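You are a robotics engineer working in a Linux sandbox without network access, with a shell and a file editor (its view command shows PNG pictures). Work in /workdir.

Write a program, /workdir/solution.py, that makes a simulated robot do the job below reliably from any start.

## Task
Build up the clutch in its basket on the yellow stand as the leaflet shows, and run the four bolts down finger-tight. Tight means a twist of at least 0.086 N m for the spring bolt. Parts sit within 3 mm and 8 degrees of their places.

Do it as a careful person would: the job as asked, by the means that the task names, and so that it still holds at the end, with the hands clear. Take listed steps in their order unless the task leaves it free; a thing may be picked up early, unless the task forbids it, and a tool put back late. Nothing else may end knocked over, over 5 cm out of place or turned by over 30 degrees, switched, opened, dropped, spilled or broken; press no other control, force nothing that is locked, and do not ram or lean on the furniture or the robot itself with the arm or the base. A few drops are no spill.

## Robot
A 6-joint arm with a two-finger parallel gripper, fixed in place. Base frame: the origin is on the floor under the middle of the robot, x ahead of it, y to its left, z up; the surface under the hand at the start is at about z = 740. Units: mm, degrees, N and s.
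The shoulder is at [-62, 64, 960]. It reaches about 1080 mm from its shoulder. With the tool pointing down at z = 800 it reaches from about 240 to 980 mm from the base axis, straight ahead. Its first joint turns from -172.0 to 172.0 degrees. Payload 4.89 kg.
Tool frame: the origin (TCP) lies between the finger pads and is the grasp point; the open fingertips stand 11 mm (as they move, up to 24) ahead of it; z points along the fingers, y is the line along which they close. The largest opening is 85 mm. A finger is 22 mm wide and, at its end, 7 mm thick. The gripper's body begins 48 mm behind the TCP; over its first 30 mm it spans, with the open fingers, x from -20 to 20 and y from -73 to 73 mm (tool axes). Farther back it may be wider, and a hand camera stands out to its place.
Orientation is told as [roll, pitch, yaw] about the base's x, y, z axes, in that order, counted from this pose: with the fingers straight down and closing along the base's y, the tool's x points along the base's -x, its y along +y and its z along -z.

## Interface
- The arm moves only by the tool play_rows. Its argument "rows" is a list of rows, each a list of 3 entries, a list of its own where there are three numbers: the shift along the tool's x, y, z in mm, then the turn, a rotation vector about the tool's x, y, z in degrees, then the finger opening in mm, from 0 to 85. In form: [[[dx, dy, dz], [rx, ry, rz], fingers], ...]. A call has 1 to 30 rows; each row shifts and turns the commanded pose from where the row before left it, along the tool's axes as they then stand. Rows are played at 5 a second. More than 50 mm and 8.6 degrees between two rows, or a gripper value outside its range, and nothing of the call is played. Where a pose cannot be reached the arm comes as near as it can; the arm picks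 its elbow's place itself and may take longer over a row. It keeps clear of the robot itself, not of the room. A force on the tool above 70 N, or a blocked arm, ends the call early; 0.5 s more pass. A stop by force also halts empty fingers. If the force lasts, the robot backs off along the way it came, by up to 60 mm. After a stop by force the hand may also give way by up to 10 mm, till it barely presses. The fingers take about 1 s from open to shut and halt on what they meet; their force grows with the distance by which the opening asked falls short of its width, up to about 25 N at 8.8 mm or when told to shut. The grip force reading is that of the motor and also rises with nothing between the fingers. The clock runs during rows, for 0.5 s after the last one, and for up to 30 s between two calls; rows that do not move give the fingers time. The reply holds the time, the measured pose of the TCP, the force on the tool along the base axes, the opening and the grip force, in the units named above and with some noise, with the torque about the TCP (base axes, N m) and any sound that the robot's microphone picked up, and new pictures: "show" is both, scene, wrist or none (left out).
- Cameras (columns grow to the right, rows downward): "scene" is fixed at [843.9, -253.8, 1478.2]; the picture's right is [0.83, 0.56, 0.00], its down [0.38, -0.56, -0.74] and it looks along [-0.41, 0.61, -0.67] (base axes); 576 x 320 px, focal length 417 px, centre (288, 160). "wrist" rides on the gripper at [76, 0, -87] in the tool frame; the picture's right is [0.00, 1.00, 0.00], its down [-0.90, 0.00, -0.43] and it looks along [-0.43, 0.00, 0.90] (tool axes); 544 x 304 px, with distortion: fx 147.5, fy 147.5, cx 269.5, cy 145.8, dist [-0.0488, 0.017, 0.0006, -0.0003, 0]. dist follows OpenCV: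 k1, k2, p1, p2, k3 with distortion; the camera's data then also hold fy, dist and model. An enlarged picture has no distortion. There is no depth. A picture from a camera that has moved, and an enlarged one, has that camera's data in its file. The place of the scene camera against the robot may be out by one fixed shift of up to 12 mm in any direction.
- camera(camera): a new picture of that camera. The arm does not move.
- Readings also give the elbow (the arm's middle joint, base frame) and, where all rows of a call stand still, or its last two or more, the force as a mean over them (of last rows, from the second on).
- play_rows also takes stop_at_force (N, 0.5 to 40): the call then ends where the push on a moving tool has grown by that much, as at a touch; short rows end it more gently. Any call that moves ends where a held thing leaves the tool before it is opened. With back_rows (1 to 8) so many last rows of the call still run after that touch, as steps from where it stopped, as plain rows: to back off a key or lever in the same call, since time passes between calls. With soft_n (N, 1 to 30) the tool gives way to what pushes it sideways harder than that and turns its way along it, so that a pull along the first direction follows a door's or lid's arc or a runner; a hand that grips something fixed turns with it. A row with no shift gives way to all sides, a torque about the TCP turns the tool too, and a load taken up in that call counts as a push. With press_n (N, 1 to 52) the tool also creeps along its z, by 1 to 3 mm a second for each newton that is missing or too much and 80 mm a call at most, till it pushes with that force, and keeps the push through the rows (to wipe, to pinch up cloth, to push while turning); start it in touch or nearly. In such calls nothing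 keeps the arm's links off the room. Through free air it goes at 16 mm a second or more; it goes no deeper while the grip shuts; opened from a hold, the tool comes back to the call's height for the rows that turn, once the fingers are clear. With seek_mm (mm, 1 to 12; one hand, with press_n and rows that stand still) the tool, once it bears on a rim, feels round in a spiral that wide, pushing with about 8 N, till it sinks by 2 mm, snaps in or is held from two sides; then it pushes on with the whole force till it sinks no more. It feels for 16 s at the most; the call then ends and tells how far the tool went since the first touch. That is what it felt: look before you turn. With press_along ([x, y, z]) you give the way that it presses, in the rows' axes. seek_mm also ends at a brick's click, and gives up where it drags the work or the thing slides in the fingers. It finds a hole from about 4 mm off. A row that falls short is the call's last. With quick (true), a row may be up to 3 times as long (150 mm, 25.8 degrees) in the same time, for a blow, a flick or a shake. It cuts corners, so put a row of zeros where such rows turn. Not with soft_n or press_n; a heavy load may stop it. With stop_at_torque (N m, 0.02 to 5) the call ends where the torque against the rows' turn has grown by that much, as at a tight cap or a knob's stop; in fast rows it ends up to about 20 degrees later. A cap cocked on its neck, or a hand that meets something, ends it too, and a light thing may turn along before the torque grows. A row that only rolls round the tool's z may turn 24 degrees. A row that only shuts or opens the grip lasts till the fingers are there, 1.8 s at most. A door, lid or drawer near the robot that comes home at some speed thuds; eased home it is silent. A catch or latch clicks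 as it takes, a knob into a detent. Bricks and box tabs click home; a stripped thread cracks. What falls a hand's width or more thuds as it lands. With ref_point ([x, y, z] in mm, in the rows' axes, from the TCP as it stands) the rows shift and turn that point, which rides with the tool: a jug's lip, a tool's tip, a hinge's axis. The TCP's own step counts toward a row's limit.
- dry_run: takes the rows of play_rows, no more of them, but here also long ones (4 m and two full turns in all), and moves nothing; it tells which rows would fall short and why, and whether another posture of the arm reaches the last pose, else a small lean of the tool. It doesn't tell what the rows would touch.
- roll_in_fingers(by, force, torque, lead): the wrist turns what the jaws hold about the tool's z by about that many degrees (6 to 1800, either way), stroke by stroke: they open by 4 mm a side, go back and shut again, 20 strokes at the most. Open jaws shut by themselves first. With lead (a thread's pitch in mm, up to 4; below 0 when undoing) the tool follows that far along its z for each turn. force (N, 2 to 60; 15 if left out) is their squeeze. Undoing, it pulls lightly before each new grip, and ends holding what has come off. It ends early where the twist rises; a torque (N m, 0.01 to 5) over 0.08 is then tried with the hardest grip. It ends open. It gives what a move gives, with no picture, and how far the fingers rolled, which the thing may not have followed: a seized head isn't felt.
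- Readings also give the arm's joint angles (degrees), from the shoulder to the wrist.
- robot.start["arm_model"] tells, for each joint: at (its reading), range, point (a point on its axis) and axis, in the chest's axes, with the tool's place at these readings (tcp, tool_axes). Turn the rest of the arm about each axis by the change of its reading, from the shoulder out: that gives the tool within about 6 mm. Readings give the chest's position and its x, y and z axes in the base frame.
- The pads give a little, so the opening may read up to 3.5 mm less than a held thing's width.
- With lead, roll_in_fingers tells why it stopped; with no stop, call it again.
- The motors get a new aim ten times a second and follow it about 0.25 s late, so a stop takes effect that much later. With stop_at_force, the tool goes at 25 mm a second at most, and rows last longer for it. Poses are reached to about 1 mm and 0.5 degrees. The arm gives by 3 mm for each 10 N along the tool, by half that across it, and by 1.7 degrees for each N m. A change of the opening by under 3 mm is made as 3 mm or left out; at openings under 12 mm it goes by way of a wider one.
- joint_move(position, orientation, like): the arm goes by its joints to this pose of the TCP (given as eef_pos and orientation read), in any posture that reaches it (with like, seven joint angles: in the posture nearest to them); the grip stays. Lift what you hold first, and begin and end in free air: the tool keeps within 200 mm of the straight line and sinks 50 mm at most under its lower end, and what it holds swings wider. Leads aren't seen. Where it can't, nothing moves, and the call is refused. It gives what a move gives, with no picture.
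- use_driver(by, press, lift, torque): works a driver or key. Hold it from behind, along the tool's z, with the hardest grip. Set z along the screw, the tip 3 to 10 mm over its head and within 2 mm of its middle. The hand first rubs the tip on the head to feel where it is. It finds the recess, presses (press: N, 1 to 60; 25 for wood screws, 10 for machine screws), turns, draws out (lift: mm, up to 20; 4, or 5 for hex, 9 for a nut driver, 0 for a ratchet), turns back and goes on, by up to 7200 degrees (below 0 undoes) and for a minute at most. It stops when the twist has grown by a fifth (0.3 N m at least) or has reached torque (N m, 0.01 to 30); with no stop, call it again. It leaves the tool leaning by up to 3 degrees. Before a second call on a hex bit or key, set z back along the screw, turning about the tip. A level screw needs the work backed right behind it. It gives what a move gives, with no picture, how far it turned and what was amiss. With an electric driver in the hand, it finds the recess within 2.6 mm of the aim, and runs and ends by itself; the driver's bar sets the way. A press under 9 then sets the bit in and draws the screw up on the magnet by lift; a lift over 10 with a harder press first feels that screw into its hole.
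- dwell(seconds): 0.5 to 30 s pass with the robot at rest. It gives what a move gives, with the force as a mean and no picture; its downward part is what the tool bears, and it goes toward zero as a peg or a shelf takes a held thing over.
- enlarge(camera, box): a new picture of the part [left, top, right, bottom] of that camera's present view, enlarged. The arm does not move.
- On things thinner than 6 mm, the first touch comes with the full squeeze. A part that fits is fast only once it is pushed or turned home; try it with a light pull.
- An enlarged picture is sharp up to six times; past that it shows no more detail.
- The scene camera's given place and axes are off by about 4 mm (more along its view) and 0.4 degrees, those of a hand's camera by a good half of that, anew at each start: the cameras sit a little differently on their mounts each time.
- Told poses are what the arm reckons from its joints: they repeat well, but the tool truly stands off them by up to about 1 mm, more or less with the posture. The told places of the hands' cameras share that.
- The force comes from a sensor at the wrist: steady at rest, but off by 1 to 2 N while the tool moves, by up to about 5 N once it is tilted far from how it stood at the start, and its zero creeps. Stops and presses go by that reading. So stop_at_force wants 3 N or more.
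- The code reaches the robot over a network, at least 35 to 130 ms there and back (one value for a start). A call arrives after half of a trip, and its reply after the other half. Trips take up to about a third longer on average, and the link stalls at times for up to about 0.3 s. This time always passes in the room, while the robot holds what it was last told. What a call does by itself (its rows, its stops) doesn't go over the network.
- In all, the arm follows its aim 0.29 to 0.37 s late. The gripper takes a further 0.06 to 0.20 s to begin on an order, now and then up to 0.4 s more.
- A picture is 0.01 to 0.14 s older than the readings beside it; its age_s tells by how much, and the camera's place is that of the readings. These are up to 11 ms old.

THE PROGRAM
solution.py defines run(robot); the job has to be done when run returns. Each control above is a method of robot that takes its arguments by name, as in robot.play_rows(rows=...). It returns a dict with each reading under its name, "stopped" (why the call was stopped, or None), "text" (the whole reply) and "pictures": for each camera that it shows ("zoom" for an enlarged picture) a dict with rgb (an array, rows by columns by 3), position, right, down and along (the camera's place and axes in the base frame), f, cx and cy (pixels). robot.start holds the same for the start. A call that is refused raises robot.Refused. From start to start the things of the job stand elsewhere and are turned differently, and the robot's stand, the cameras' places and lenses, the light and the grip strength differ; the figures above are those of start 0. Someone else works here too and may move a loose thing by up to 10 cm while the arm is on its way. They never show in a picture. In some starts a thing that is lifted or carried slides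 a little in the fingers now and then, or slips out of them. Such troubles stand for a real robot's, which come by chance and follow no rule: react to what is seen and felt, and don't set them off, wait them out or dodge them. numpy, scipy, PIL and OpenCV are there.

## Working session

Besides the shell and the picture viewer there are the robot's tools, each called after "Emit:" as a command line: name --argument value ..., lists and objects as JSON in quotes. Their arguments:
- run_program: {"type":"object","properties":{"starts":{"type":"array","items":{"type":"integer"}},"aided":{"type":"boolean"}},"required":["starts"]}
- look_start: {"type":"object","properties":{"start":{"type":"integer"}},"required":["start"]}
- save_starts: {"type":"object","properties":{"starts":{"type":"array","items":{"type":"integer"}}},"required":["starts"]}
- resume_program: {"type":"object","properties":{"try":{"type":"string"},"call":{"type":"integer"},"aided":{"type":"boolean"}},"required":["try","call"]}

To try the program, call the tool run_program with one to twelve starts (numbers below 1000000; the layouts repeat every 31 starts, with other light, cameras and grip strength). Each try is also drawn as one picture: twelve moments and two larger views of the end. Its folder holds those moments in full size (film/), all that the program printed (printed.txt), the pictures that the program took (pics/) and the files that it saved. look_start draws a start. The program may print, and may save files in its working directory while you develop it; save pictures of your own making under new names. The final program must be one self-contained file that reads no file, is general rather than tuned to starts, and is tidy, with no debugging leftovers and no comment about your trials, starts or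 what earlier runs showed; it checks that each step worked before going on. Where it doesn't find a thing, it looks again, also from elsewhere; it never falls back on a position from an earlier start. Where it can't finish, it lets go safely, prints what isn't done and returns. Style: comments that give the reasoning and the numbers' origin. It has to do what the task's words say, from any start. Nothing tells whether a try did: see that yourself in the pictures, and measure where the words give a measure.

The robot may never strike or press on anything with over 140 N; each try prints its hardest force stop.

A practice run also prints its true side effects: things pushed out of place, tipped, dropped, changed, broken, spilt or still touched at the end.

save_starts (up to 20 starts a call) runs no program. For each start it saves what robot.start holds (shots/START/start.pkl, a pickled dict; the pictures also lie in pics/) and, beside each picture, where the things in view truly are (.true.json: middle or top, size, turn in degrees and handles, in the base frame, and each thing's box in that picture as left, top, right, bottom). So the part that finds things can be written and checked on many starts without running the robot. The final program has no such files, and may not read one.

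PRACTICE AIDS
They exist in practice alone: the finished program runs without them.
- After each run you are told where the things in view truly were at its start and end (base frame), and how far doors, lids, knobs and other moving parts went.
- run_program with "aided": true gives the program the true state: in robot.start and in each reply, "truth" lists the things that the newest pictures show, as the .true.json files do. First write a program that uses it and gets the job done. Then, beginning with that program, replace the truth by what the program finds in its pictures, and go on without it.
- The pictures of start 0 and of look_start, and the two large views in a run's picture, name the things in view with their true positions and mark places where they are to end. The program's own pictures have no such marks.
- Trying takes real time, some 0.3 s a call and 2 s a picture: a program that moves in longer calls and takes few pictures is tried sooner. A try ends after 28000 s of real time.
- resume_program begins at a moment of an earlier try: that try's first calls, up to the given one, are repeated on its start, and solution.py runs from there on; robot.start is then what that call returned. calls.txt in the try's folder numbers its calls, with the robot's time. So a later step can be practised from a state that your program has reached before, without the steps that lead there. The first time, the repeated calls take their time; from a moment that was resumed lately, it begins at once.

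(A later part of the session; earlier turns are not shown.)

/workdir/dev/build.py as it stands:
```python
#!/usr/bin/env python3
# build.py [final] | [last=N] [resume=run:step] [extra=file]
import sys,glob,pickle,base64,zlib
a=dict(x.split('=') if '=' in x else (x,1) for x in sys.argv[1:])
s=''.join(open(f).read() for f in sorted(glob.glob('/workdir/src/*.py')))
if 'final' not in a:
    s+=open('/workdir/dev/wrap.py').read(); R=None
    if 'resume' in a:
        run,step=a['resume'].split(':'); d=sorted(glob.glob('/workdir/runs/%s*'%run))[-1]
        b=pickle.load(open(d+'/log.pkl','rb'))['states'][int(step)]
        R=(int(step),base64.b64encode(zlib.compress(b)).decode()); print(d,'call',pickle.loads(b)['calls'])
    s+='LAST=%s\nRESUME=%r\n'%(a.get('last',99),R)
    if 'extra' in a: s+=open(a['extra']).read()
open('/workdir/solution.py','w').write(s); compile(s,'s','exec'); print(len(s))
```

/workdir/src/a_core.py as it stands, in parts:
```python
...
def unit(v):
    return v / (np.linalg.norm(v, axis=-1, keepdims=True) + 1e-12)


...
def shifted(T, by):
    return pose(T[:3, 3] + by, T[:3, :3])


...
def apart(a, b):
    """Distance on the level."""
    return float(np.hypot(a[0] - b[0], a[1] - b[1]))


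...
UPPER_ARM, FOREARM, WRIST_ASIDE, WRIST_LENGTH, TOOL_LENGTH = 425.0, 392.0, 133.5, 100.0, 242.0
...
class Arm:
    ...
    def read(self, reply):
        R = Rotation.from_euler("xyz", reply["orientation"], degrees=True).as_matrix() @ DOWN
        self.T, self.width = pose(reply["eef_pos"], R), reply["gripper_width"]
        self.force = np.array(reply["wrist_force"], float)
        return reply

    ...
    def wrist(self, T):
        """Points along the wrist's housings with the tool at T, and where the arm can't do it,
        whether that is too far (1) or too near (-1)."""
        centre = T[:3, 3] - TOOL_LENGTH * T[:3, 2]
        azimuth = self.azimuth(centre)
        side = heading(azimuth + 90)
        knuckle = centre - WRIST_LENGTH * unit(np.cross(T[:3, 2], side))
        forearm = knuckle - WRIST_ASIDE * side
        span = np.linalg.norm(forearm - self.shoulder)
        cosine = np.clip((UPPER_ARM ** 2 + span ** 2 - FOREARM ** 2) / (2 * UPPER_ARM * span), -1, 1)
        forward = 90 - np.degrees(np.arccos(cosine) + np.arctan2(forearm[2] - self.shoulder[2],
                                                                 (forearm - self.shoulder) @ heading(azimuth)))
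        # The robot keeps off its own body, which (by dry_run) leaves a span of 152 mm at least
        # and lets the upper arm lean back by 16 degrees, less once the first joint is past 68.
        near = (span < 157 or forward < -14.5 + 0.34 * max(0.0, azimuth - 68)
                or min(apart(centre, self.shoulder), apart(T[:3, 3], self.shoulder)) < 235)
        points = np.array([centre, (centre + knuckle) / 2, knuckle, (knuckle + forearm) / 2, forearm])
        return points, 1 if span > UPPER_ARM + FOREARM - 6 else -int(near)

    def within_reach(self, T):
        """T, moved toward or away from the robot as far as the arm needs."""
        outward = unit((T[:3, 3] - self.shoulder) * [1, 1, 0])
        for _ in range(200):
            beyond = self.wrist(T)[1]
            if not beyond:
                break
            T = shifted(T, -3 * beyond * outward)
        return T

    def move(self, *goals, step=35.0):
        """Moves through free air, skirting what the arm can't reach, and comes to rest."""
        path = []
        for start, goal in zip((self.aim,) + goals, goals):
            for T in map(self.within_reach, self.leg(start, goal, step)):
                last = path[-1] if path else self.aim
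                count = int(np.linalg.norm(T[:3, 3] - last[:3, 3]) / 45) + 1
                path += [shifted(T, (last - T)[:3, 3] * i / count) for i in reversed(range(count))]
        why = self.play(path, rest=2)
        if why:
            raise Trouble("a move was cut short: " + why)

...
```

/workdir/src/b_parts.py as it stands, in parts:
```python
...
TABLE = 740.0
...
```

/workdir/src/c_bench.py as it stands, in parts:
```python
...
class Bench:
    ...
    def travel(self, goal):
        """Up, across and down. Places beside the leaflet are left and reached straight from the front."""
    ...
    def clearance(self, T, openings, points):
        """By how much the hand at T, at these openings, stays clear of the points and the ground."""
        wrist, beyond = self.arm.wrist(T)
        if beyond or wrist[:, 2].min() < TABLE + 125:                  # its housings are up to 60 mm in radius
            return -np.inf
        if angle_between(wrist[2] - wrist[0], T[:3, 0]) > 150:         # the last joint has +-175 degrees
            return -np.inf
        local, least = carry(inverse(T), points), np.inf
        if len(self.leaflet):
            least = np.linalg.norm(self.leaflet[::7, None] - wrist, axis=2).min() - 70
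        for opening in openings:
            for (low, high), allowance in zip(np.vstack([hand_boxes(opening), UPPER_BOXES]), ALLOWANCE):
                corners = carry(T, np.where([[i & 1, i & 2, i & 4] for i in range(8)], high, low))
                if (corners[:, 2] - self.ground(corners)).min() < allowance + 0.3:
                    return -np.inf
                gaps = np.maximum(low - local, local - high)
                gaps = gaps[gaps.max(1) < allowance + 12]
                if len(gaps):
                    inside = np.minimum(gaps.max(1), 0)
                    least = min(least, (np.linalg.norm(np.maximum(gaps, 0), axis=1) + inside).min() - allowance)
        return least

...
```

```bash
cd /workdir; cat src/d_job.py
```

```text
# ---------------------------------------------------------------- taking up and putting down

LEANS = (-62.0, 42.0)      # farther over, the gripper's body or the camera comes down on the bench
ROOM = 3.0                 # more room than this round the fingers is no gain
HOVER = 24.0               # from this high the camera sees past a held part to what lies under it


def lowest_finger(R, width):
    """The height of the fingers' lowest corner over the TCP, with the tool's axes at R."""
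    boxes = hand_boxes(width)
    return np.minimum(boxes[:, 0] * R[2], boxes[:, 1] * R[2]).sum(1).min()


def ways_to_rest(grip):
    """[(rank, lean)]: the hand's leans at which a held small part can be set down in one of its
    rests. The last way leaves it as it lay."""
    kind, ways = grip.kind, []
    upright = np.degrees(np.arctan2(-grip.H[0, 2], -grip.H[2, 2]))
    for (rank, rest), side in product(enumerate(() if grip.rough else kind.rests), (-1, 1)):
        wanted = wrap(upright + side * rest)
        lean = float(np.clip(wanted, *LEANS))
        if abs(lean - wanted) < 3.5:
            R = pointing(0, lean)
            if lowest_finger(R, grip.width) > (carry(grip.H, kind.body) @ R[2]).min() + 0.8:
                ways.append((rank, lean))
    return ways + [(len(kind.rests), np.degrees(np.arctan2(-grip.tool[2, 0], -grip.tool[2, 2])))]


class Hand:
    def __init__(self, bench):
        self.bench, self.arm, self.eyes = bench, bench.arm, bench.eyes
        self.held = None       # the Grip in use
        self.missed = []       # tool poses that got no hold

    def fetch(self, kind):
        """Ends holding such a part so that it can be fitted. One that lies badly is first set down
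        better on a free spot; a bolt that stands on its head needs that twice."""
        bench = self.bench
        if not any(s.kind is kind for s in bench.loose):
            bench.survey()
        sighting = max((s for s in bench.loose if s.kind is kind), key=lambda s: s.score, default=None)
        if sighting is None:
            raise Trouble("no %s is in sight" % kind.name)
        for _ in range(5):
            bench.loose.remove(sighting)
            self.pick(self.choose_grip(kind, *self.inspect(sighting)))
            if self.held.for_seat:
                return
            sighting = self.set_down()
        raise Trouble("the %s does not come to lie well" % kind.name)

    def inspect(self, sighting):
        kind, bench = sighting.kind, self.bench
        views = bench.close_views(sighting.spot, kind.window)
        T, share = kind.locate(views, sighting.spot, bench.ground)
        if share < 0.55:
            bench.doubted.append(sighting)
            raise Trouble("no %s is where one was seen" % kind.name)
        if isinstance(kind, Disc) and tilt_of(T) < 2.5:
            T = level(T[:3, 3], yaw_of(T))
        return T, views

    def choose_grip(self, kind, T, views):
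        """The best hold with room for the hand. One that needs a change of grip counts much less."""
        bench, middle, options = self.bench, carry(T, kind.middle), []
        points = np.vstack([bench.neighbours(kind, T, views), bench.obstacles(
            middle, lambda s: isinstance(s.kind, Turned) and apart(s.spot, middle) < kind.window - 12)])
        for grip in kind.grips(T) + kind.rough_grips(T):
            merit = grip.merit - 0.3 * self.twist(grip.tool) - 3 * sum(
                np.linalg.norm(tool[:3, 3] - grip.tool[:3, 3]) < 6
                and np.linalg.norm(spin_of(tool[:3, :3].T @ grip.tool[:3, :3])) < 20 for tool in self.missed)
            if not grip.for_seat:
                merit -= 4 + 5 * min(ways_to_rest(grip))[0]
            options.append((merit, grip))
        best, chosen = -np.inf, None
        for merit, grip in sorted(options, key=lambda option: -option[0]):
            if merit + ROOM <= best:
                break
            if not self.arm.wrist(shifted(grip.tool, 32 * Z))[1]:
                room = bench.clearance(grip.tool, (grip.width, grip.opening), points)
                if room > 0 and merit + min(room, ROOM) > best:
                    best, chosen = merit + min(room, ROOM), grip
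        if chosen is None:
            bench.doubted.append(Sighting(kind, middle, 0.0))
            raise Trouble("there is no room to grip the %s" % kind.name)
        return chosen

    def twist(self, tool):
        """How far the wrist is turned from the middle of its range, in quarter turns."""
        return abs(wrap(bearing(tool[:3, 1]) - 90 - self.arm.azimuth(tool[:3, 3]))) / 90

    def pick(self, grip):
        """A last look from just above shows whether the part is still there, and takes out
        the error that the arm has in this posture."""
        arm, kind = self.arm, grip.kind
        up = grip.part[:3, 2] if isinstance(kind, Disc) else Z
        arm.opening = max(grip.opening, 40.0)
        self.bench.travel(shifted(grip.tool, 32 * up))
        middle = carry(grip.part, kind.middle)
        view = self.eyes.look(middle, kind.radius + 14)
        T, share = max((kind.refit([view], grip.part @ level((0, 0, 0), roll), [2, 2, 0.1, 0.3, 0.3, 0.5])
                        for roll in kind.rolls), key=lambda t: t[1])
        if share < 0.45:
            raise Trouble("the %s has moved" % kind.name)
        tool = shifted(grip.tool, carry(T, kind.middle) - middle)
        arm.opening = grip.opening
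        arm.move_exactly(shifted(tool, 24 * up))
        arm.feel(-24 * up)
        left = (arm.p - tool[:3, 3]) @ up
        self.missed.append(grip.tool)
        if left > 1.5:
            raise Trouble("the fingers met something on their way to the %s" % kind.name)
        grip.H = shifted(grip.H, -left * up @ tool[:3, :3])
        if not (3 if grip.rough else grip.width - 3.5) < arm.fingers(0) < grip.width + 3.5:
            raise Trouble("the fingers did not close on the %s" % kind.name)
        self.missed.pop()
        self.held, grip.width = grip, arm.width
        arm.rise(24, step=6)

    def in_hand(self, view):
        """Takes the held part's pose from a picture, since it shifts as the fingers shut and may slide."""
        grip, arm = self.held, self.arm
        if abs(arm.width - grip.width) > 3.5:
            raise Trouble("the %s has slipped" % grip.kind.name)
        T, share = grip.kind.refit([view], arm.T @ grip.H, [1.5, 1.5, 0.7, 2, 2, 3])
        if share < 0.45:
            raise Trouble("the %s has slid in the fingers" % grip.kind.name)
        grip.H = inverse(arm.T) @ T

    def let_go(self, by=7.0):
        """Opens just enough and rises straight up."""
        arm, self.held = self.arm, None
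        arm.fingers(arm.width + by)
        arm.rise(28)

    def resting_place(self):
        """The tool pose that sets the held small part down, with room to take it up again."""
        grip, bench, options = self.held, self.bench, []
        kind = grip.kind
        rank, lean = min(ways_to_rest(grip), key=lambda way: (way[0], abs(way[1])))
        for spot in bench.free_spots(self.bench.stand[:3, 3]):
            points = bench.obstacles(spot)
            for yaw in range(0, 360, 30):
                T = pose(R=pointing(yaw, lean)) @ grip.H
                T = shifted(T, spot - [*carry(T, kind.middle)[:2], carry(T, kind.body)[:, 2].min()])
                R = pointing(bearing(T[:3, 2]), -50) if tilt_of(T) > 20 else pointing(self.arm.azimuth(spot))
                tools = [T @ inverse(grip.H), pose(spot + 14 * Z - 22 * R[:, 2], R)]
                room = min(bench.clearance(shifted(tool, up * Z), [26.0], points) for tool in tools for up in (2, 35))
                options.append((min(room, 8) - max(map(self.twist, tools)) - apart(spot, self.arm.p) / 300, tools[0]))
        merit, tool = max(options, key=lambda option: option[0], default=(-np.inf, None))
        if merit < -6:
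            raise Trouble("there is no free spot for the %s" % kind.name)
        return tool

    def set_down(self):
        """Puts a small part on a free spot and a large one back where it was."""
        arm, grip = self.arm, self.held
        kind = grip.kind
        tool = grip.part @ inverse(grip.H) if isinstance(kind, Disc) else self.resting_place()
        self.bench.travel(shifted(tool, HOVER * Z))
        if not arm.feel(-(HOVER - 3) * Z):
            arm.feel(-9 * Z, force=3.0, step=1.0)
        sighting = Sighting(kind, carry(arm.T @ grip.H, kind.middle), 2.0)
        self.bench.loose.append(sighting)
        self.let_go()
        return sighting

    def recover(self):
        """Gets the hand up and empty after a mishap."""
        arm = self.arm
        if self.held and arm.width < 1.5:
            self.held = None
        if not self.held and arm.opening == 0:
            arm.fingers(arm.width + 7 if arm.width > 1.5 else 14)
        arm.rise(max(0.0, CRUISE - arm.p[2]), step=12)
        if self.held:
            self.set_down()

    # ---- fitting

    def aim(self, goals, height, mark, window):
        """Brings the held part that high over one of the goals and returns the goal as a picture
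        from there shows it. mark = (pose, edges) of what the part is to go on. Goals and mark
        are given in the stand's frame."""
        grip, bench = self.held, self.bench

        def hover(goal):
            return shifted(bench.stand @ goal, height * Z) @ inverse(grip.H)
        for _ in range(2):
            goal = max(goals, key=lambda goal: min(bench.clearance(hover(goal), [grip.opening], bench.leaflet), 10)
                       - self.twist(hover(goal)))
            bench.travel(hover(goal))
            view = self.eyes.look(carry(bench.stand @ goal, 0.7 * height * Z), window)
            self.in_hand(view)
            T, share = fit([view], mark[1], bench.stand @ mark[0], [1.5, 1.5, 0.01, 0.01, 0.01, 0.3], (3, 1.5, 0.6))
            if share > 0.35:
                return T @ inverse(mark[0]) @ goal
            bench.follow_stand()
        raise Trouble("the %s's place can't be made out" % grip.kind.name)

    def insert(self, goals, entry, mark, window, slack=2.0, beyond=2.0):
        """Lowers the held part to a goal, whose guide it meets entry mm higher up. Where it
        stops over slack mm short, it is lifted off and tried again a little to one side.
        Returns the part's pose in the stand's frame."""
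        arm, grip = self.arm, self.held
        nudges = [np.zeros(3)] + [1.3 * heading(yaw) for yaw in (0, 180, 60, 240, 120, 300)]
        for count in (1, len(nudges)):
            tool = self.aim(goals, entry + HOVER, mark, window) @ inverse(grip.H)
            for nudge in nudges[:count]:
                arm.move_exactly(shifted(tool, (entry + 8) * Z + nudge))
                arm.feel(-(entry + 8 + beyond) * Z, step=3.0)
                if arm.p[2] - tool[2, 3] < slack:
                    return inverse(self.bench.stand) @ arm.T @ grip.H
                arm.rise(tool[2, 3] + entry + 8 - arm.p[2], step=5)
        raise Trouble("the %s does not go on" % grip.kind.name)


# ---------------------------------------------------------------- the job
# Poses in the clutch are given in the stand's frame.

STAND_MARK = (np.eye(4), STAND_EDGES)


def turns(T, step):
    return [T @ level((0, 0, 0), yaw) for yaw in range(0, 360, step)]


class Job:
    def __init__(self, robot):
        self.arm = Arm(robot)
        self.eyes = Eyes(self.arm)
        self.bench = Bench(self.arm, self.eyes)
        self.hand = Hand(self.bench)
        self.hub = self.plate = self.bolt = None

    def steps(self):
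        """In the leaflet's order."""
        steps = [("find the stand", self.bench.find_stand), ("find the parts", self.bench.survey),
                 ("fit the thrust washer", self.fit_washer), ("fit the hub", self.fit_hub)]
        height = FLOOR + WASHER.height + HUB.face
        for kind in (FRICTION, STEEL, FRICTION, STEEL, FRICTION):
            steps.append(("fit a " + kind.name, partial(self.fit_ring, kind, height)))
            height += kind.height
        steps += [("fit the pressure plate", partial(self.fit_plate, height)),
                  ("find the small parts", self.bench.survey)]
        steps += [("fit a spring", partial(self.fit_spring, post)) for post in range(4)]
        for post in (0, 2, 1, 3):
            steps += [("set a bolt in its post", partial(self.set_bolt, post)),
                      ("run a bolt down", partial(self.run_down, post))]
        return steps + [("fit the lifter pin", self.fit_pin)]

    def at_post(self, post, z):
        """A pose on that post's axis, z over the hub's underside, with x along the posts' circle."""
        return self.hub @ level(POSTS[post] + z * Z, bearing(POSTS[post]) + 90)

    def look_in(self, radius, height):
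        """Two views into the basket."""
        bench, views = self.bench, []
        point = carry(bench.stand, height * Z)
        for turn in (-45, 45):
            yaw = self.arm.azimuth(point) + turn
            self.arm.opening = 85.0
            bench.travel(bench.camera_at(np.append(point[:2], EYE_LEVEL + 10) - 45 * heading(yaw), yaw))
            views.append(self.eyes.look(point, radius))
        return views

    def confirm(self, kind, seat, views, within=1.5):
        """Books the part as fitted if the views show it on its seat, and returns its pose."""
        bench = self.bench
        T = bench.stand @ seat
        seen, share = kind.refit(views, T, [2, 2, 1.5, 1, 1, 3])
        if share < 0.4 or abs(seen[2, 3] - T[2, 3]) > within:
            raise Trouble("the %s is not seen in its place" % kind.name)
        seen = inverse(bench.stand) @ seen
        bench.fitted.append((kind, level([*seen[:2, 3], seat[2, 3]], yaw_of(seen))))
        return bench.fitted[-1][1]

    def fit_washer(self):
        self.hand.fetch(WASHER)
        # The fingertips reach the floor first, which leaves the washer up to 2 mm over it.
        self.hand.insert(turns(pose((FLOOR + 1) * Z), 45), SHAFT_TOP - FLOOR, STAND_MARK, 100, slack=3.5)
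        self.hand.let_go()
        self.confirm(WASHER, pose(FLOOR * Z), self.look_in(35, FLOOR))

    def fit_hub(self):
        self.hand.fetch(HUB)
        seat = pose((FLOOR + WASHER.height) * Z)
        T = self.hand.insert(turns(seat, 90), RIM - seat[2, 3], STAND_MARK, 100)
        self.hand.let_go(9)
        self.hub = self.confirm(HUB, level(seat[:3, 3], yaw_of(T)), self.look_in(60, 55))

    def fit_ring(self, kind, height):
        """The fingers don't fit between hub and basket with a ring in them, so it is let go just over
        them, in line with the basket's slots (friction) or the hub's ribs (steel), and slides home.
        The inner finger has to be between two posts."""
        hand = self.hand
        hand.fetch(kind)
        H = hand.held.H
        guide, top = (np.eye(4), self.hub[2, 3] + DRUM_TOP) if kind is FRICTION else (self.hub, RIM)
        below = max(0.0, inverse(H)[2, 3] * -1 - lowest_finger(H[:3, :3].T, hand.held.width))
        turn = 45 * round(bearing(H[1, :3]) / 45)
        goal = level([*guide[:2, 3], top + 0.7 + below], yaw_of(guide) - turn)
        hand.insert(turns(goal, 90), 4, STAND_MARK, 100, beyond=0.0)
        hand.let_go(6)
        self.confirm(kind, level([*guide[:2, 3], height], yaw_of(guide)), self.look_in(62, height))

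    def fit_plate(self, height):
        self.hand.fetch(PLATE)
        seat = level([*self.hub[:2, 3], height], yaw_of(self.hub))
        self.hand.insert(turns(seat, 90), self.hub[2, 3] + POST_TOP - height, STAND_MARK, 100)
        self.hand.let_go()
        views, stand = self.look_in(60, 60), self.bench.stand
        self.plate = self.confirm(PLATE, seat, views)
        self.hub = inverse(stand) @ fit(views, POST_EDGES, stand @ self.hub, [1, 1, 0.01, 0.01, 0.01, 2], (2, 1, 0.5))[0]

    def post_mark(self, post):
        return self.at_post(post, POST_TOP), np.vstack([arc(3.15, 0, 24), arc(4.5, 0, 24)])

    def fit_spring(self, post):
        self.hand.fetch(SPRING)
        seat = self.at_post(post, 25)
        self.hand.insert(turns(seat, 180), POST_TOP - 25, self.post_mark(post), 32)
        self.hand.let_go()
        self.confirm(SPRING, seat, [self.eyes.look(carry(self.bench.stand @ seat, SPRING.middle), 25)], 2.5)

    def set_bolt(self, post):
        self.hand.fetch(BOLT)
        goal = self.at_post(post, POST_TOP - 3)
        T = self.hand.insert(turns(goal, 180), 3, self.post_mark(post), 32, beyond=12)
        self.hand.let_go()
        self.bolt = self.confirm(BOLT, shifted(goal, (T[2, 3] - goal[2, 3]) * Z),
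                                 [self.eyes.look(carry(self.bench.stand @ goal, BOLT.middle), 25)], 2.5)

    def run_down(self, post):
        arm = self.arm
        bolt = self.bench.stand @ level([*self.at_post(post, 0)[:2, 3], self.bolt[2, 3]], yaw_of(self.bolt))
        spot = carry(bolt, (18.5 + tip_reach(12)) * Z)
        azimuth = arm.azimuth(spot)
        tool = pose(spot, pointing(azimuth + wrap(yaw_of(bolt) - 90 - azimuth, 60)))
        arm.opening = 22.0
        self.bench.travel(shifted(tool, 24 * Z))
        arm.move_exactly(shifted(tool, 14 * Z))
        arm.feel(-14 * Z)
        for _ in range(4):
            reply = arm.read(arm.robot.roll_in_fingers(by=1800, force=15, torque=0.13, lead=1.0))
            if reply["stopped"]:
                break
        arm.aim, arm.opening = arm.T, arm.width
        arm.rise(28)

    def fit_pin(self):
        self.hand.fetch(PIN)
        # The fingers pass between the bolts' heads but not their flanges, so the pin drops its last 8 mm.
        seat = shifted(self.plate, 10 * Z)
        self.hand.insert(turns(shifted(seat, 8 * Z), 90), 4, (self.plate, BOSS_EDGES), 32, beyond=0.0)
        self.hand.let_go(4)
        self.confirm(PIN, seat, self.look_in(25, 70))

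    def attempt(self, step):
        """Tries a step until it has worked; returns the last trouble if it never does."""
        trouble = None
        for _ in range(TRIES):
            try:
                if trouble:
                    print("Trying again: %s." % trouble)
                    self.hand.recover()
                return step()
            except (Trouble, self.arm.robot.Refused) as error:
                trouble = error
        return trouble

    def run(self):
        steps = self.steps()
        while steps:
            trouble = self.attempt(steps[0][1])
            if trouble:
                print("Stopped, as %s. Not done: %s." % (trouble, ", ".join(name for name, _ in steps)))
                self.attempt(self.hand.recover)
                break
            steps.pop(0)
        self.attempt(partial(self.arm.rise, 60, 25))


TRIES = 8


def run(robot):
    Job(robot).run()
```

```bash
cd /workdir; cat dev/x2.py; cut -c1-170 runs/014_start1/printed.txt | head -80; cat dev/ld.py
```

```text
import re
def run(robot):
    arm=Arm(robot); sh=arm.shoulder; rng=np.random.default_rng(0); n=0; stats={}
    def rows(path):
        st=[inverse(a)@b for a,b in zip(path,path[1:])]
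        return [[s[:3,3].tolist(),spin_of(s[:3,:3]).tolist(),85.] for s in st]
    while n<500:
        az=rng.uniform(-10,150); z=rng.choice([775,800,830,880,940,1000,1090]); turn=rng.uniform(-150,150); lean=rng.choice([0,0,-15,15,-30,30,-45,42,-60])
        far=rng.random()<.35
        T=arm.within_reach(pose(sh*[1,1,0]+(1200 if far else 140)*heading(az)+z*Z,pointing(az+turn-(8 if far else 25),lean)))
        w,b=arm.wrist(T)
        if b or w[:,2].min()<865 or angle_between(w[2]-w[0],T[:3,0])>150: continue
        n+=1
        a=sh*[1,1,0]+560*heading(az)+950*Z; mid=pose(sh*[1,1,0]+560*heading((az+bearing(arm.p-sh))/2)+950*Z,pointing((az+bearing(arm.p-sh))/2))
        A=pose(a,pointing(az-14)); B=arm.leg(A,pose(a,T[:3,:3]),50)
        r=robot.dry_run(rows=rows([arm.T,mid,A,B[len(B)//2],B[-1],T]))
        m=re.search(r'row (\d): ([^;]*); short by ([\d.]+) mm and ([\d.]+)',r['text'])
        if m: print('az %.0f r %.0f z %.0f turn %.0f lean %.0f j1 %.0f'%(az,apart(T[:3,3],sh),z,turn,lean,arm.azimuth(w[0])),m[1],m[2][-22:],m[3],m[4])
az 68 r 332 z 1000 turn 130 lean -60 j1 81 4  meet the robot's body 0.0 4.0
az 89 r 281 z 830 turn 135 lean -60 j1 105 4  meet the robot's body 0.0 5.0
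az 139 r 915 z 800 turn 102 lean 0 j1 130 5  meet the robot's body 343.0 0.0
az 141 r 870 z 1000 turn 109 lean 0 j1 132 2  meet the robot's body 20.0 1.0
az 97 r 239 z 880 turn 128 lean -60 j1 115 4  meet the robot's body 0.0 3.0
az 130 r 278 z 800 turn 124 lean -30 j1 127 4  meet the robot's body 0.0 24.0
az 136 r 915 z 800 turn -128 lean 0 j1 128 5  meet the robot's body 260.0 0.0
az 149 r 398 z 830 turn -4 lean 42 j1 136 2  meet the robot's body 103.0 7.0
az 81 r 407 z 775 turn 10 lean 42 j1 59 5  meet the robot's body 12.0 0.0
az 150 r 356 z 800 turn -99 lean 15 j1 137 2  meet the robot's body 108.0 8.0
az 146 r 560 z 1090 turn -14 lean 0 j1 132 2  meet the robot's body 73.0 5.0
az 126 r 326 z 775 turn -33 lean 42 j1 127 4  meet the robot's body 0.0 4.0
az 122 r 236 z 800 turn 101 lean -45 j1 128 5  meet the robot's body 199.0 0.0
az 42 r 236 z 880 turn -71 lean -60 j1 -29 5  meet the robot's body 3.0 0.0
az 75 r 383 z 775 turn -4 lean 42 j1 61 5  meet the robot's body 12.0 0.0
az 140 r 497 z 1000 turn -101 lean 15 j1 131 2  meet the robot's body 7.0 0.0
az 134 r 236 z 880 turn 31 lean -60 j1 119 4  meet the robot's body 0.0 14.0
az 138 r 578 z 1090 turn -34 lean 15 j1 130 3  meet the robot's body 0.0 19.0
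az 133 r 236 z 775 turn 77 lean -30 j1 126 4  meet the robot's body 0.0 31.0
az 145 r 560 z 1090 turn 84 lean 0 j1 131 2  meet the robot's body 65.0 4.0
az 142 r 831 z 1090 turn -130 lean 0 j1 133 2  meet the robot's body 30.0 2.0
az 136 r 861 z 830 turn 91 lean -60 j1 141 3  meet the robot's body 0.0 43.0
az 148 r 524 z 1000 turn -95 lean 15 j1 140 2  meet the robot's body 93.0 7.0
az 127 r 368 z 880 turn -92 lean 30 j1 124 5  meet the robot's body 61.0 0.0
az 149 r 918 z 775 turn -39 lean 0 j1 140 2  meet the robot's body 101.0 7.0
az 55 r 356 z 775 turn -19 lean 42 j1 49 5  meet the robot's body 6.0 0.0
az 141 r 936 z 1000 turn 126 lean -30 j1 139 2  meet the robot's body 15.0 1.0
az 139 r 236 z 775 turn 90 lean -60 j1 149 3  meet the robot's body 0.0 56.0
az 148 r 969 z 830 turn 122 lean -45 j1 150 2  meet the robot's body 95.0 7.0
az 147 r 236 z 775 turn 28 lean -45 j1 129 2  meet the robot's body 83.0 7.0
az 137 r 861 z 880 turn 91 lean -60 j1 142 3  meet the robot's body 0.0 54.0
az 139 r 380 z 830 turn 103 lean -15 j1 128 3  meet the robot's body 0.0 46.0
az 140 r 515 z 940 turn -37 lean 15 j1 131 2  meet the robot's body 8.0 1.0
az 145 r 395 z 940 turn 112 lean 42 j1 104 2  meet the robot's body 63.0 4.0
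az 134 r 942 z 940 turn 148 lean -15 j1 128 5  meet the robot's body 269.0 0.0
az 145 r 323 z 800 turn 48 lean -15 j1 128 2  meet the robot's body 64.0 4.0
az 139 r 882 z 800 turn -54 lean -15 j1 127 5  meet the robot's body 173.0 0.0
az 145 r 870 z 1000 turn 78 lean 0 j1 136 2  meet the robot's body 62.0 4.0
az 22 r 236 z 940 turn -61 lean -60 j1 -42 5  meet the robot's body 4.0 0.0
az 39 r 251 z 830 turn -93 lean -60 j1 -46 5  meet the robot's body 6.0 0.0
az 147 r 563 z 1090 turn -81 lean 0 j1 133 2  meet the robot's body 83.0 7.0
az 124 r 912 z 830 turn 101 lean -30 j1 124 5  meet the robot's body 87.0 0.0
az 142 r 293 z 1090 turn 31 lean -60 j1 129 2  meet the robot's body 34.0 2.0
az 142 r 527 z 1000 turn -125 lean 0 j1 127 2  meet the robot's body 29.0 2.0
az 44 r 428 z 775 turn -124 lean -60 j1 -9 5  meet the robot's body 25.0 0.0
az 132 r 645 z 940 turn 22 lean -60 j1 127 4  meet the robot's body 0.0 18.0
az 139 r 410 z 880 turn -117 lean 15 j1 127 3  meet the robot's body 0.0 59.0
az 142 r 831 z 1090 turn 38 lean 0 j1 133 2  meet the robot's body 33.0 2.0
az 136 r 374 z 1000 turn -122 lean 42 j1 131 3  meet the robot's body 0.0 43.0
az 143 r 870 z 1000 turn -20 lean 0 j1 134 2  meet the robot's body 37.0 3.0
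az 143 r 918 z 1090 turn 73 lean 42 j1 124 2  meet the robot's body 42.0 3.0
az 146 r 401 z 775 turn -115 lean -45 j1 96 2  meet the robot's body 71.0 5.0
az 145 r 816 z 830 turn -126 lean 30 j1 142 2  meet the robot's body 63.0 4.0
az 146 r 888 z 940 turn 125 lean 0 j1 138 2  meet the robot's body 76.0 5.0
az 133 r 236 z 800 turn -109 lean 42 j1 130 3  meet the robot's body 0.0 14.0
import glob,pickle,os
exec(''.join(open(f).read() for f in sorted(glob.glob('/workdir/src/*.py'))))
np.set_printoptions(suppress=True,precision=2,linewidth=160)
def rundir(run): return sorted(glob.glob('/workdir/runs/%s*'%run))[-1]
def show(T): return '%s yaw %.2f tilt %.2f'%(T[:3,3].round(2),yaw_of(T),tilt_of(T))
def draw(v,E,s=1,col=(0,255,0),im=None):
    if im is None: im=cv2.resize(v.rgb[:,:,::-1],None,fx=s,fy=s,interpolation=cv2.INTER_CUBIC)
    if len(E):
        for (u,w),ok in zip(v.project(E[:,:3]),v.sees(E[:,:3])):
            if abs(u)<5e3 and abs(w)<5e3: cv2.circle(im,(int((u+.5)*s),int((w+.5)*s)),1 if s>1 else 0,col if ok else (255,0,255),-1)
    return im
def grid(ims,cols,path='/tmp/a.png'):
    H=max(i.shape[0] for i in ims); W=max(i.shape[1] for i in ims); rows=(len(ims)+cols-1)//cols
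    o=np.zeros((rows*H,cols*W,3),np.uint8)
    for k,i in enumerate(ims): o[k//cols*H:k//cols*H+i.shape[0],k%cols*W:k%cols*W+i.shape[1]]=i if i.ndim==3 else i[...,None]
    cv2.imwrite(path,o)
def label(im,t): cv2.putText(im,str(t),(3,14),0,0.5,(0,255,255),1); return im
def data(name):
    return pickle.load(open('/workdir/runs/%s/log.pkl'%name,'rb'))
def view_of(e,mount=np.zeros(6),white=np.ones(3)): return View(e["pic"],mount,white,e["hand"],e["opening"])
SETS=['008_start%d'%s for s in (3,4,8,9,10,13)]
def truth_pose(t):
    return level([t['centre'][0],t['centre'][1],t['foot_top_z'][0]],t['yaw'])
def offline_cal(d):
    b=[t for t in d['known'] if t['name']=='clutch basket'][0]
    views=[view_of(e) for e in d['log'] if e['name'][:3]=='cal']; E=np.vstack([STAND_EDGES,SHAFT_EDGES])
    x=np.r_[np.zeros(6),b['centre'][:2],740,b['yaw']]
    for reach in (14,8,5,3,2,2):
        M=[]
        for v in views:
            v.mend(x[:6]); W=placed(level(x[6:9],x[9]),E); s=v.sees(W[:,:3]); t,n,f=find_edges(v,W[s],reach); M.append((v,E[s][f,:3],t[f],n[f]))
        def res(x):
            o=[x[:3]/3,x[3:6]/.3]
            for v,P,t,n in M: v.mend(x[:6]); o.append(((v.project(carry(level(x[6:9],x[9]),P))-t)*n).sum(1))
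            return np.concatenate(o)
        r=least_squares(res,x,loss='cauchy',f_scale=max(.4,reach/6)); x=r.x
    v=views[0]; v.mend(x[:6]); B=level(x[6:9],x[9])
    white=np.median(v.sample(v.smooth,v.project(carry(B,arc(30,26)[:,:3]))[None])[0],0)
    return x[:6],B,white
def logged(run):
    return pickle.load(open(rundir(run)+'/log.pkl','rb'))
def state_of(L,step):
    return pickle.loads(L['states'][step])
def view_at(L,call,mount=np.zeros(6),white=np.ones(3)):
    e=[e for e in L['views'] if e['call']<=call][-1]; told=e['told']
    return View(dict(rgb=cv2.imdecode(e['png'],1),f=e['f'],cx=e['centre'][0],cy=e['centre'][1],position=told[:3,3],right=told[:3,0],down=told[:3,1],along=told[:3,2]),mount,white,e['hand'],e['opening'])
def views_of(L,lo,hi):
    s=state_of(L,max(L['states']))['eyes']
    return [view_at(L,e['call'],s['mount'],s['white']) for e in L['views'] if lo<=e['call']<=hi]
```

```bash
cd /workdir; python3 - <<'E'
import re
p='src/a_core.py'; s=open(p).read()
s=s.replace('''        """Points along the wrist's housings with the tool at T, and where the arm can't do it,
        whether that is too far (1) or too near (-1)."""''','''        """Points along the wrist's housings with the tool at T and, if the arm can't do that pose,
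        the way toward one that it can do (else None)."""''')
old=s[s.index("        # The robot keeps off its own body"):s.index("    def move(self, *goals")]
new='''        points = np.array([centre, (centre + knuckle) / 2, knuckle, (knuckle + forearm) / 2, forearm])
        outward = unit((T[:3, 3] - self.shoulder) * [1, 1, 0])
        # The robot keeps off its own body. By dry_run that stops the first joint at 123 degrees, leaves
        # a span of 168 mm at least, and lets the upper arm lean back by 16 degrees, less past 68.
        if azimuth > 119:
            return points, np.cross(outward, Z)
        if (span < 172 or forward < -14.5 + 0.34 * max(0.0, azimuth - 68)
                or min(apart(centre, self.shoulder), apart(T[:3, 3], self.shoulder)) < 238):
            return points, outward
        return points, -outward if span > UPPER_ARM + FOREARM - 6 else None

    def reaches(self, T):
        return self.wrist(T)[1] is None

    def within_reach(self, T):
        """T, moved on the level as far as the arm needs."""
        for _ in range(200):
            way = self.wrist(T)[1]
            if way is None:
                break
            T = shifted(T, 3 * way)
        return T

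'''
s=s.replace(old,new); open(p,'w').write(s)
p='src/c_bench.py'; s=open(p).read()
s=s.replace('''        wrist, beyond = self.arm.wrist(T)
        if beyond or wrist[:, 2].min() < TABLE + 125:                  # its''','''        wrist, beyond = self.arm.wrist(T)
        if beyond is not None or wrist[:, 2].min() < TABLE + 125:      # its''')
open(p,'w').write(s)
p='src/d_job.py'; s=open(p).read()
s=s.replace("if not self.arm.wrist(shifted(grip.tool, 32 * Z))[1]:","if self.arm.reaches(shifted(grip.tool, 32 * Z)):")
s=s.replace('''        arm.opening = max(grip.opening, 40.0)
        self.bench.travel(shifted(grip.tool, 32 * up))
''','''        self.missed.append(grip.tool)
        arm.opening = max(grip.opening, 40.0)
        self.bench.travel(shifted(grip.tool, 32 * up))
''').replace('''        left = (arm.p - tool[:3, 3]) @ up
        self.missed.append(grip.tool)
''','''        left = (arm.p - tool[:3, 3]) @ up
''')
open(p,'w').write(s)
E
grep -n "wrist(" src/*.py; python3 dev/build.py; nproc; free -g
```

```text
src/a_core.py:167:    def wrist(self, T):
src/a_core.py:191:        return self.wrist(T)[1] is None
src/a_core.py:196:            way = self.wrist(T)[1]
src/c_bench.py:106:        wrist, beyond = self.arm.wrist(T)
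90563
2
               total        used        free      shared  buff/cache   available
Mem:               3           0           3           0           0           3
Swap:              0           0           0
```

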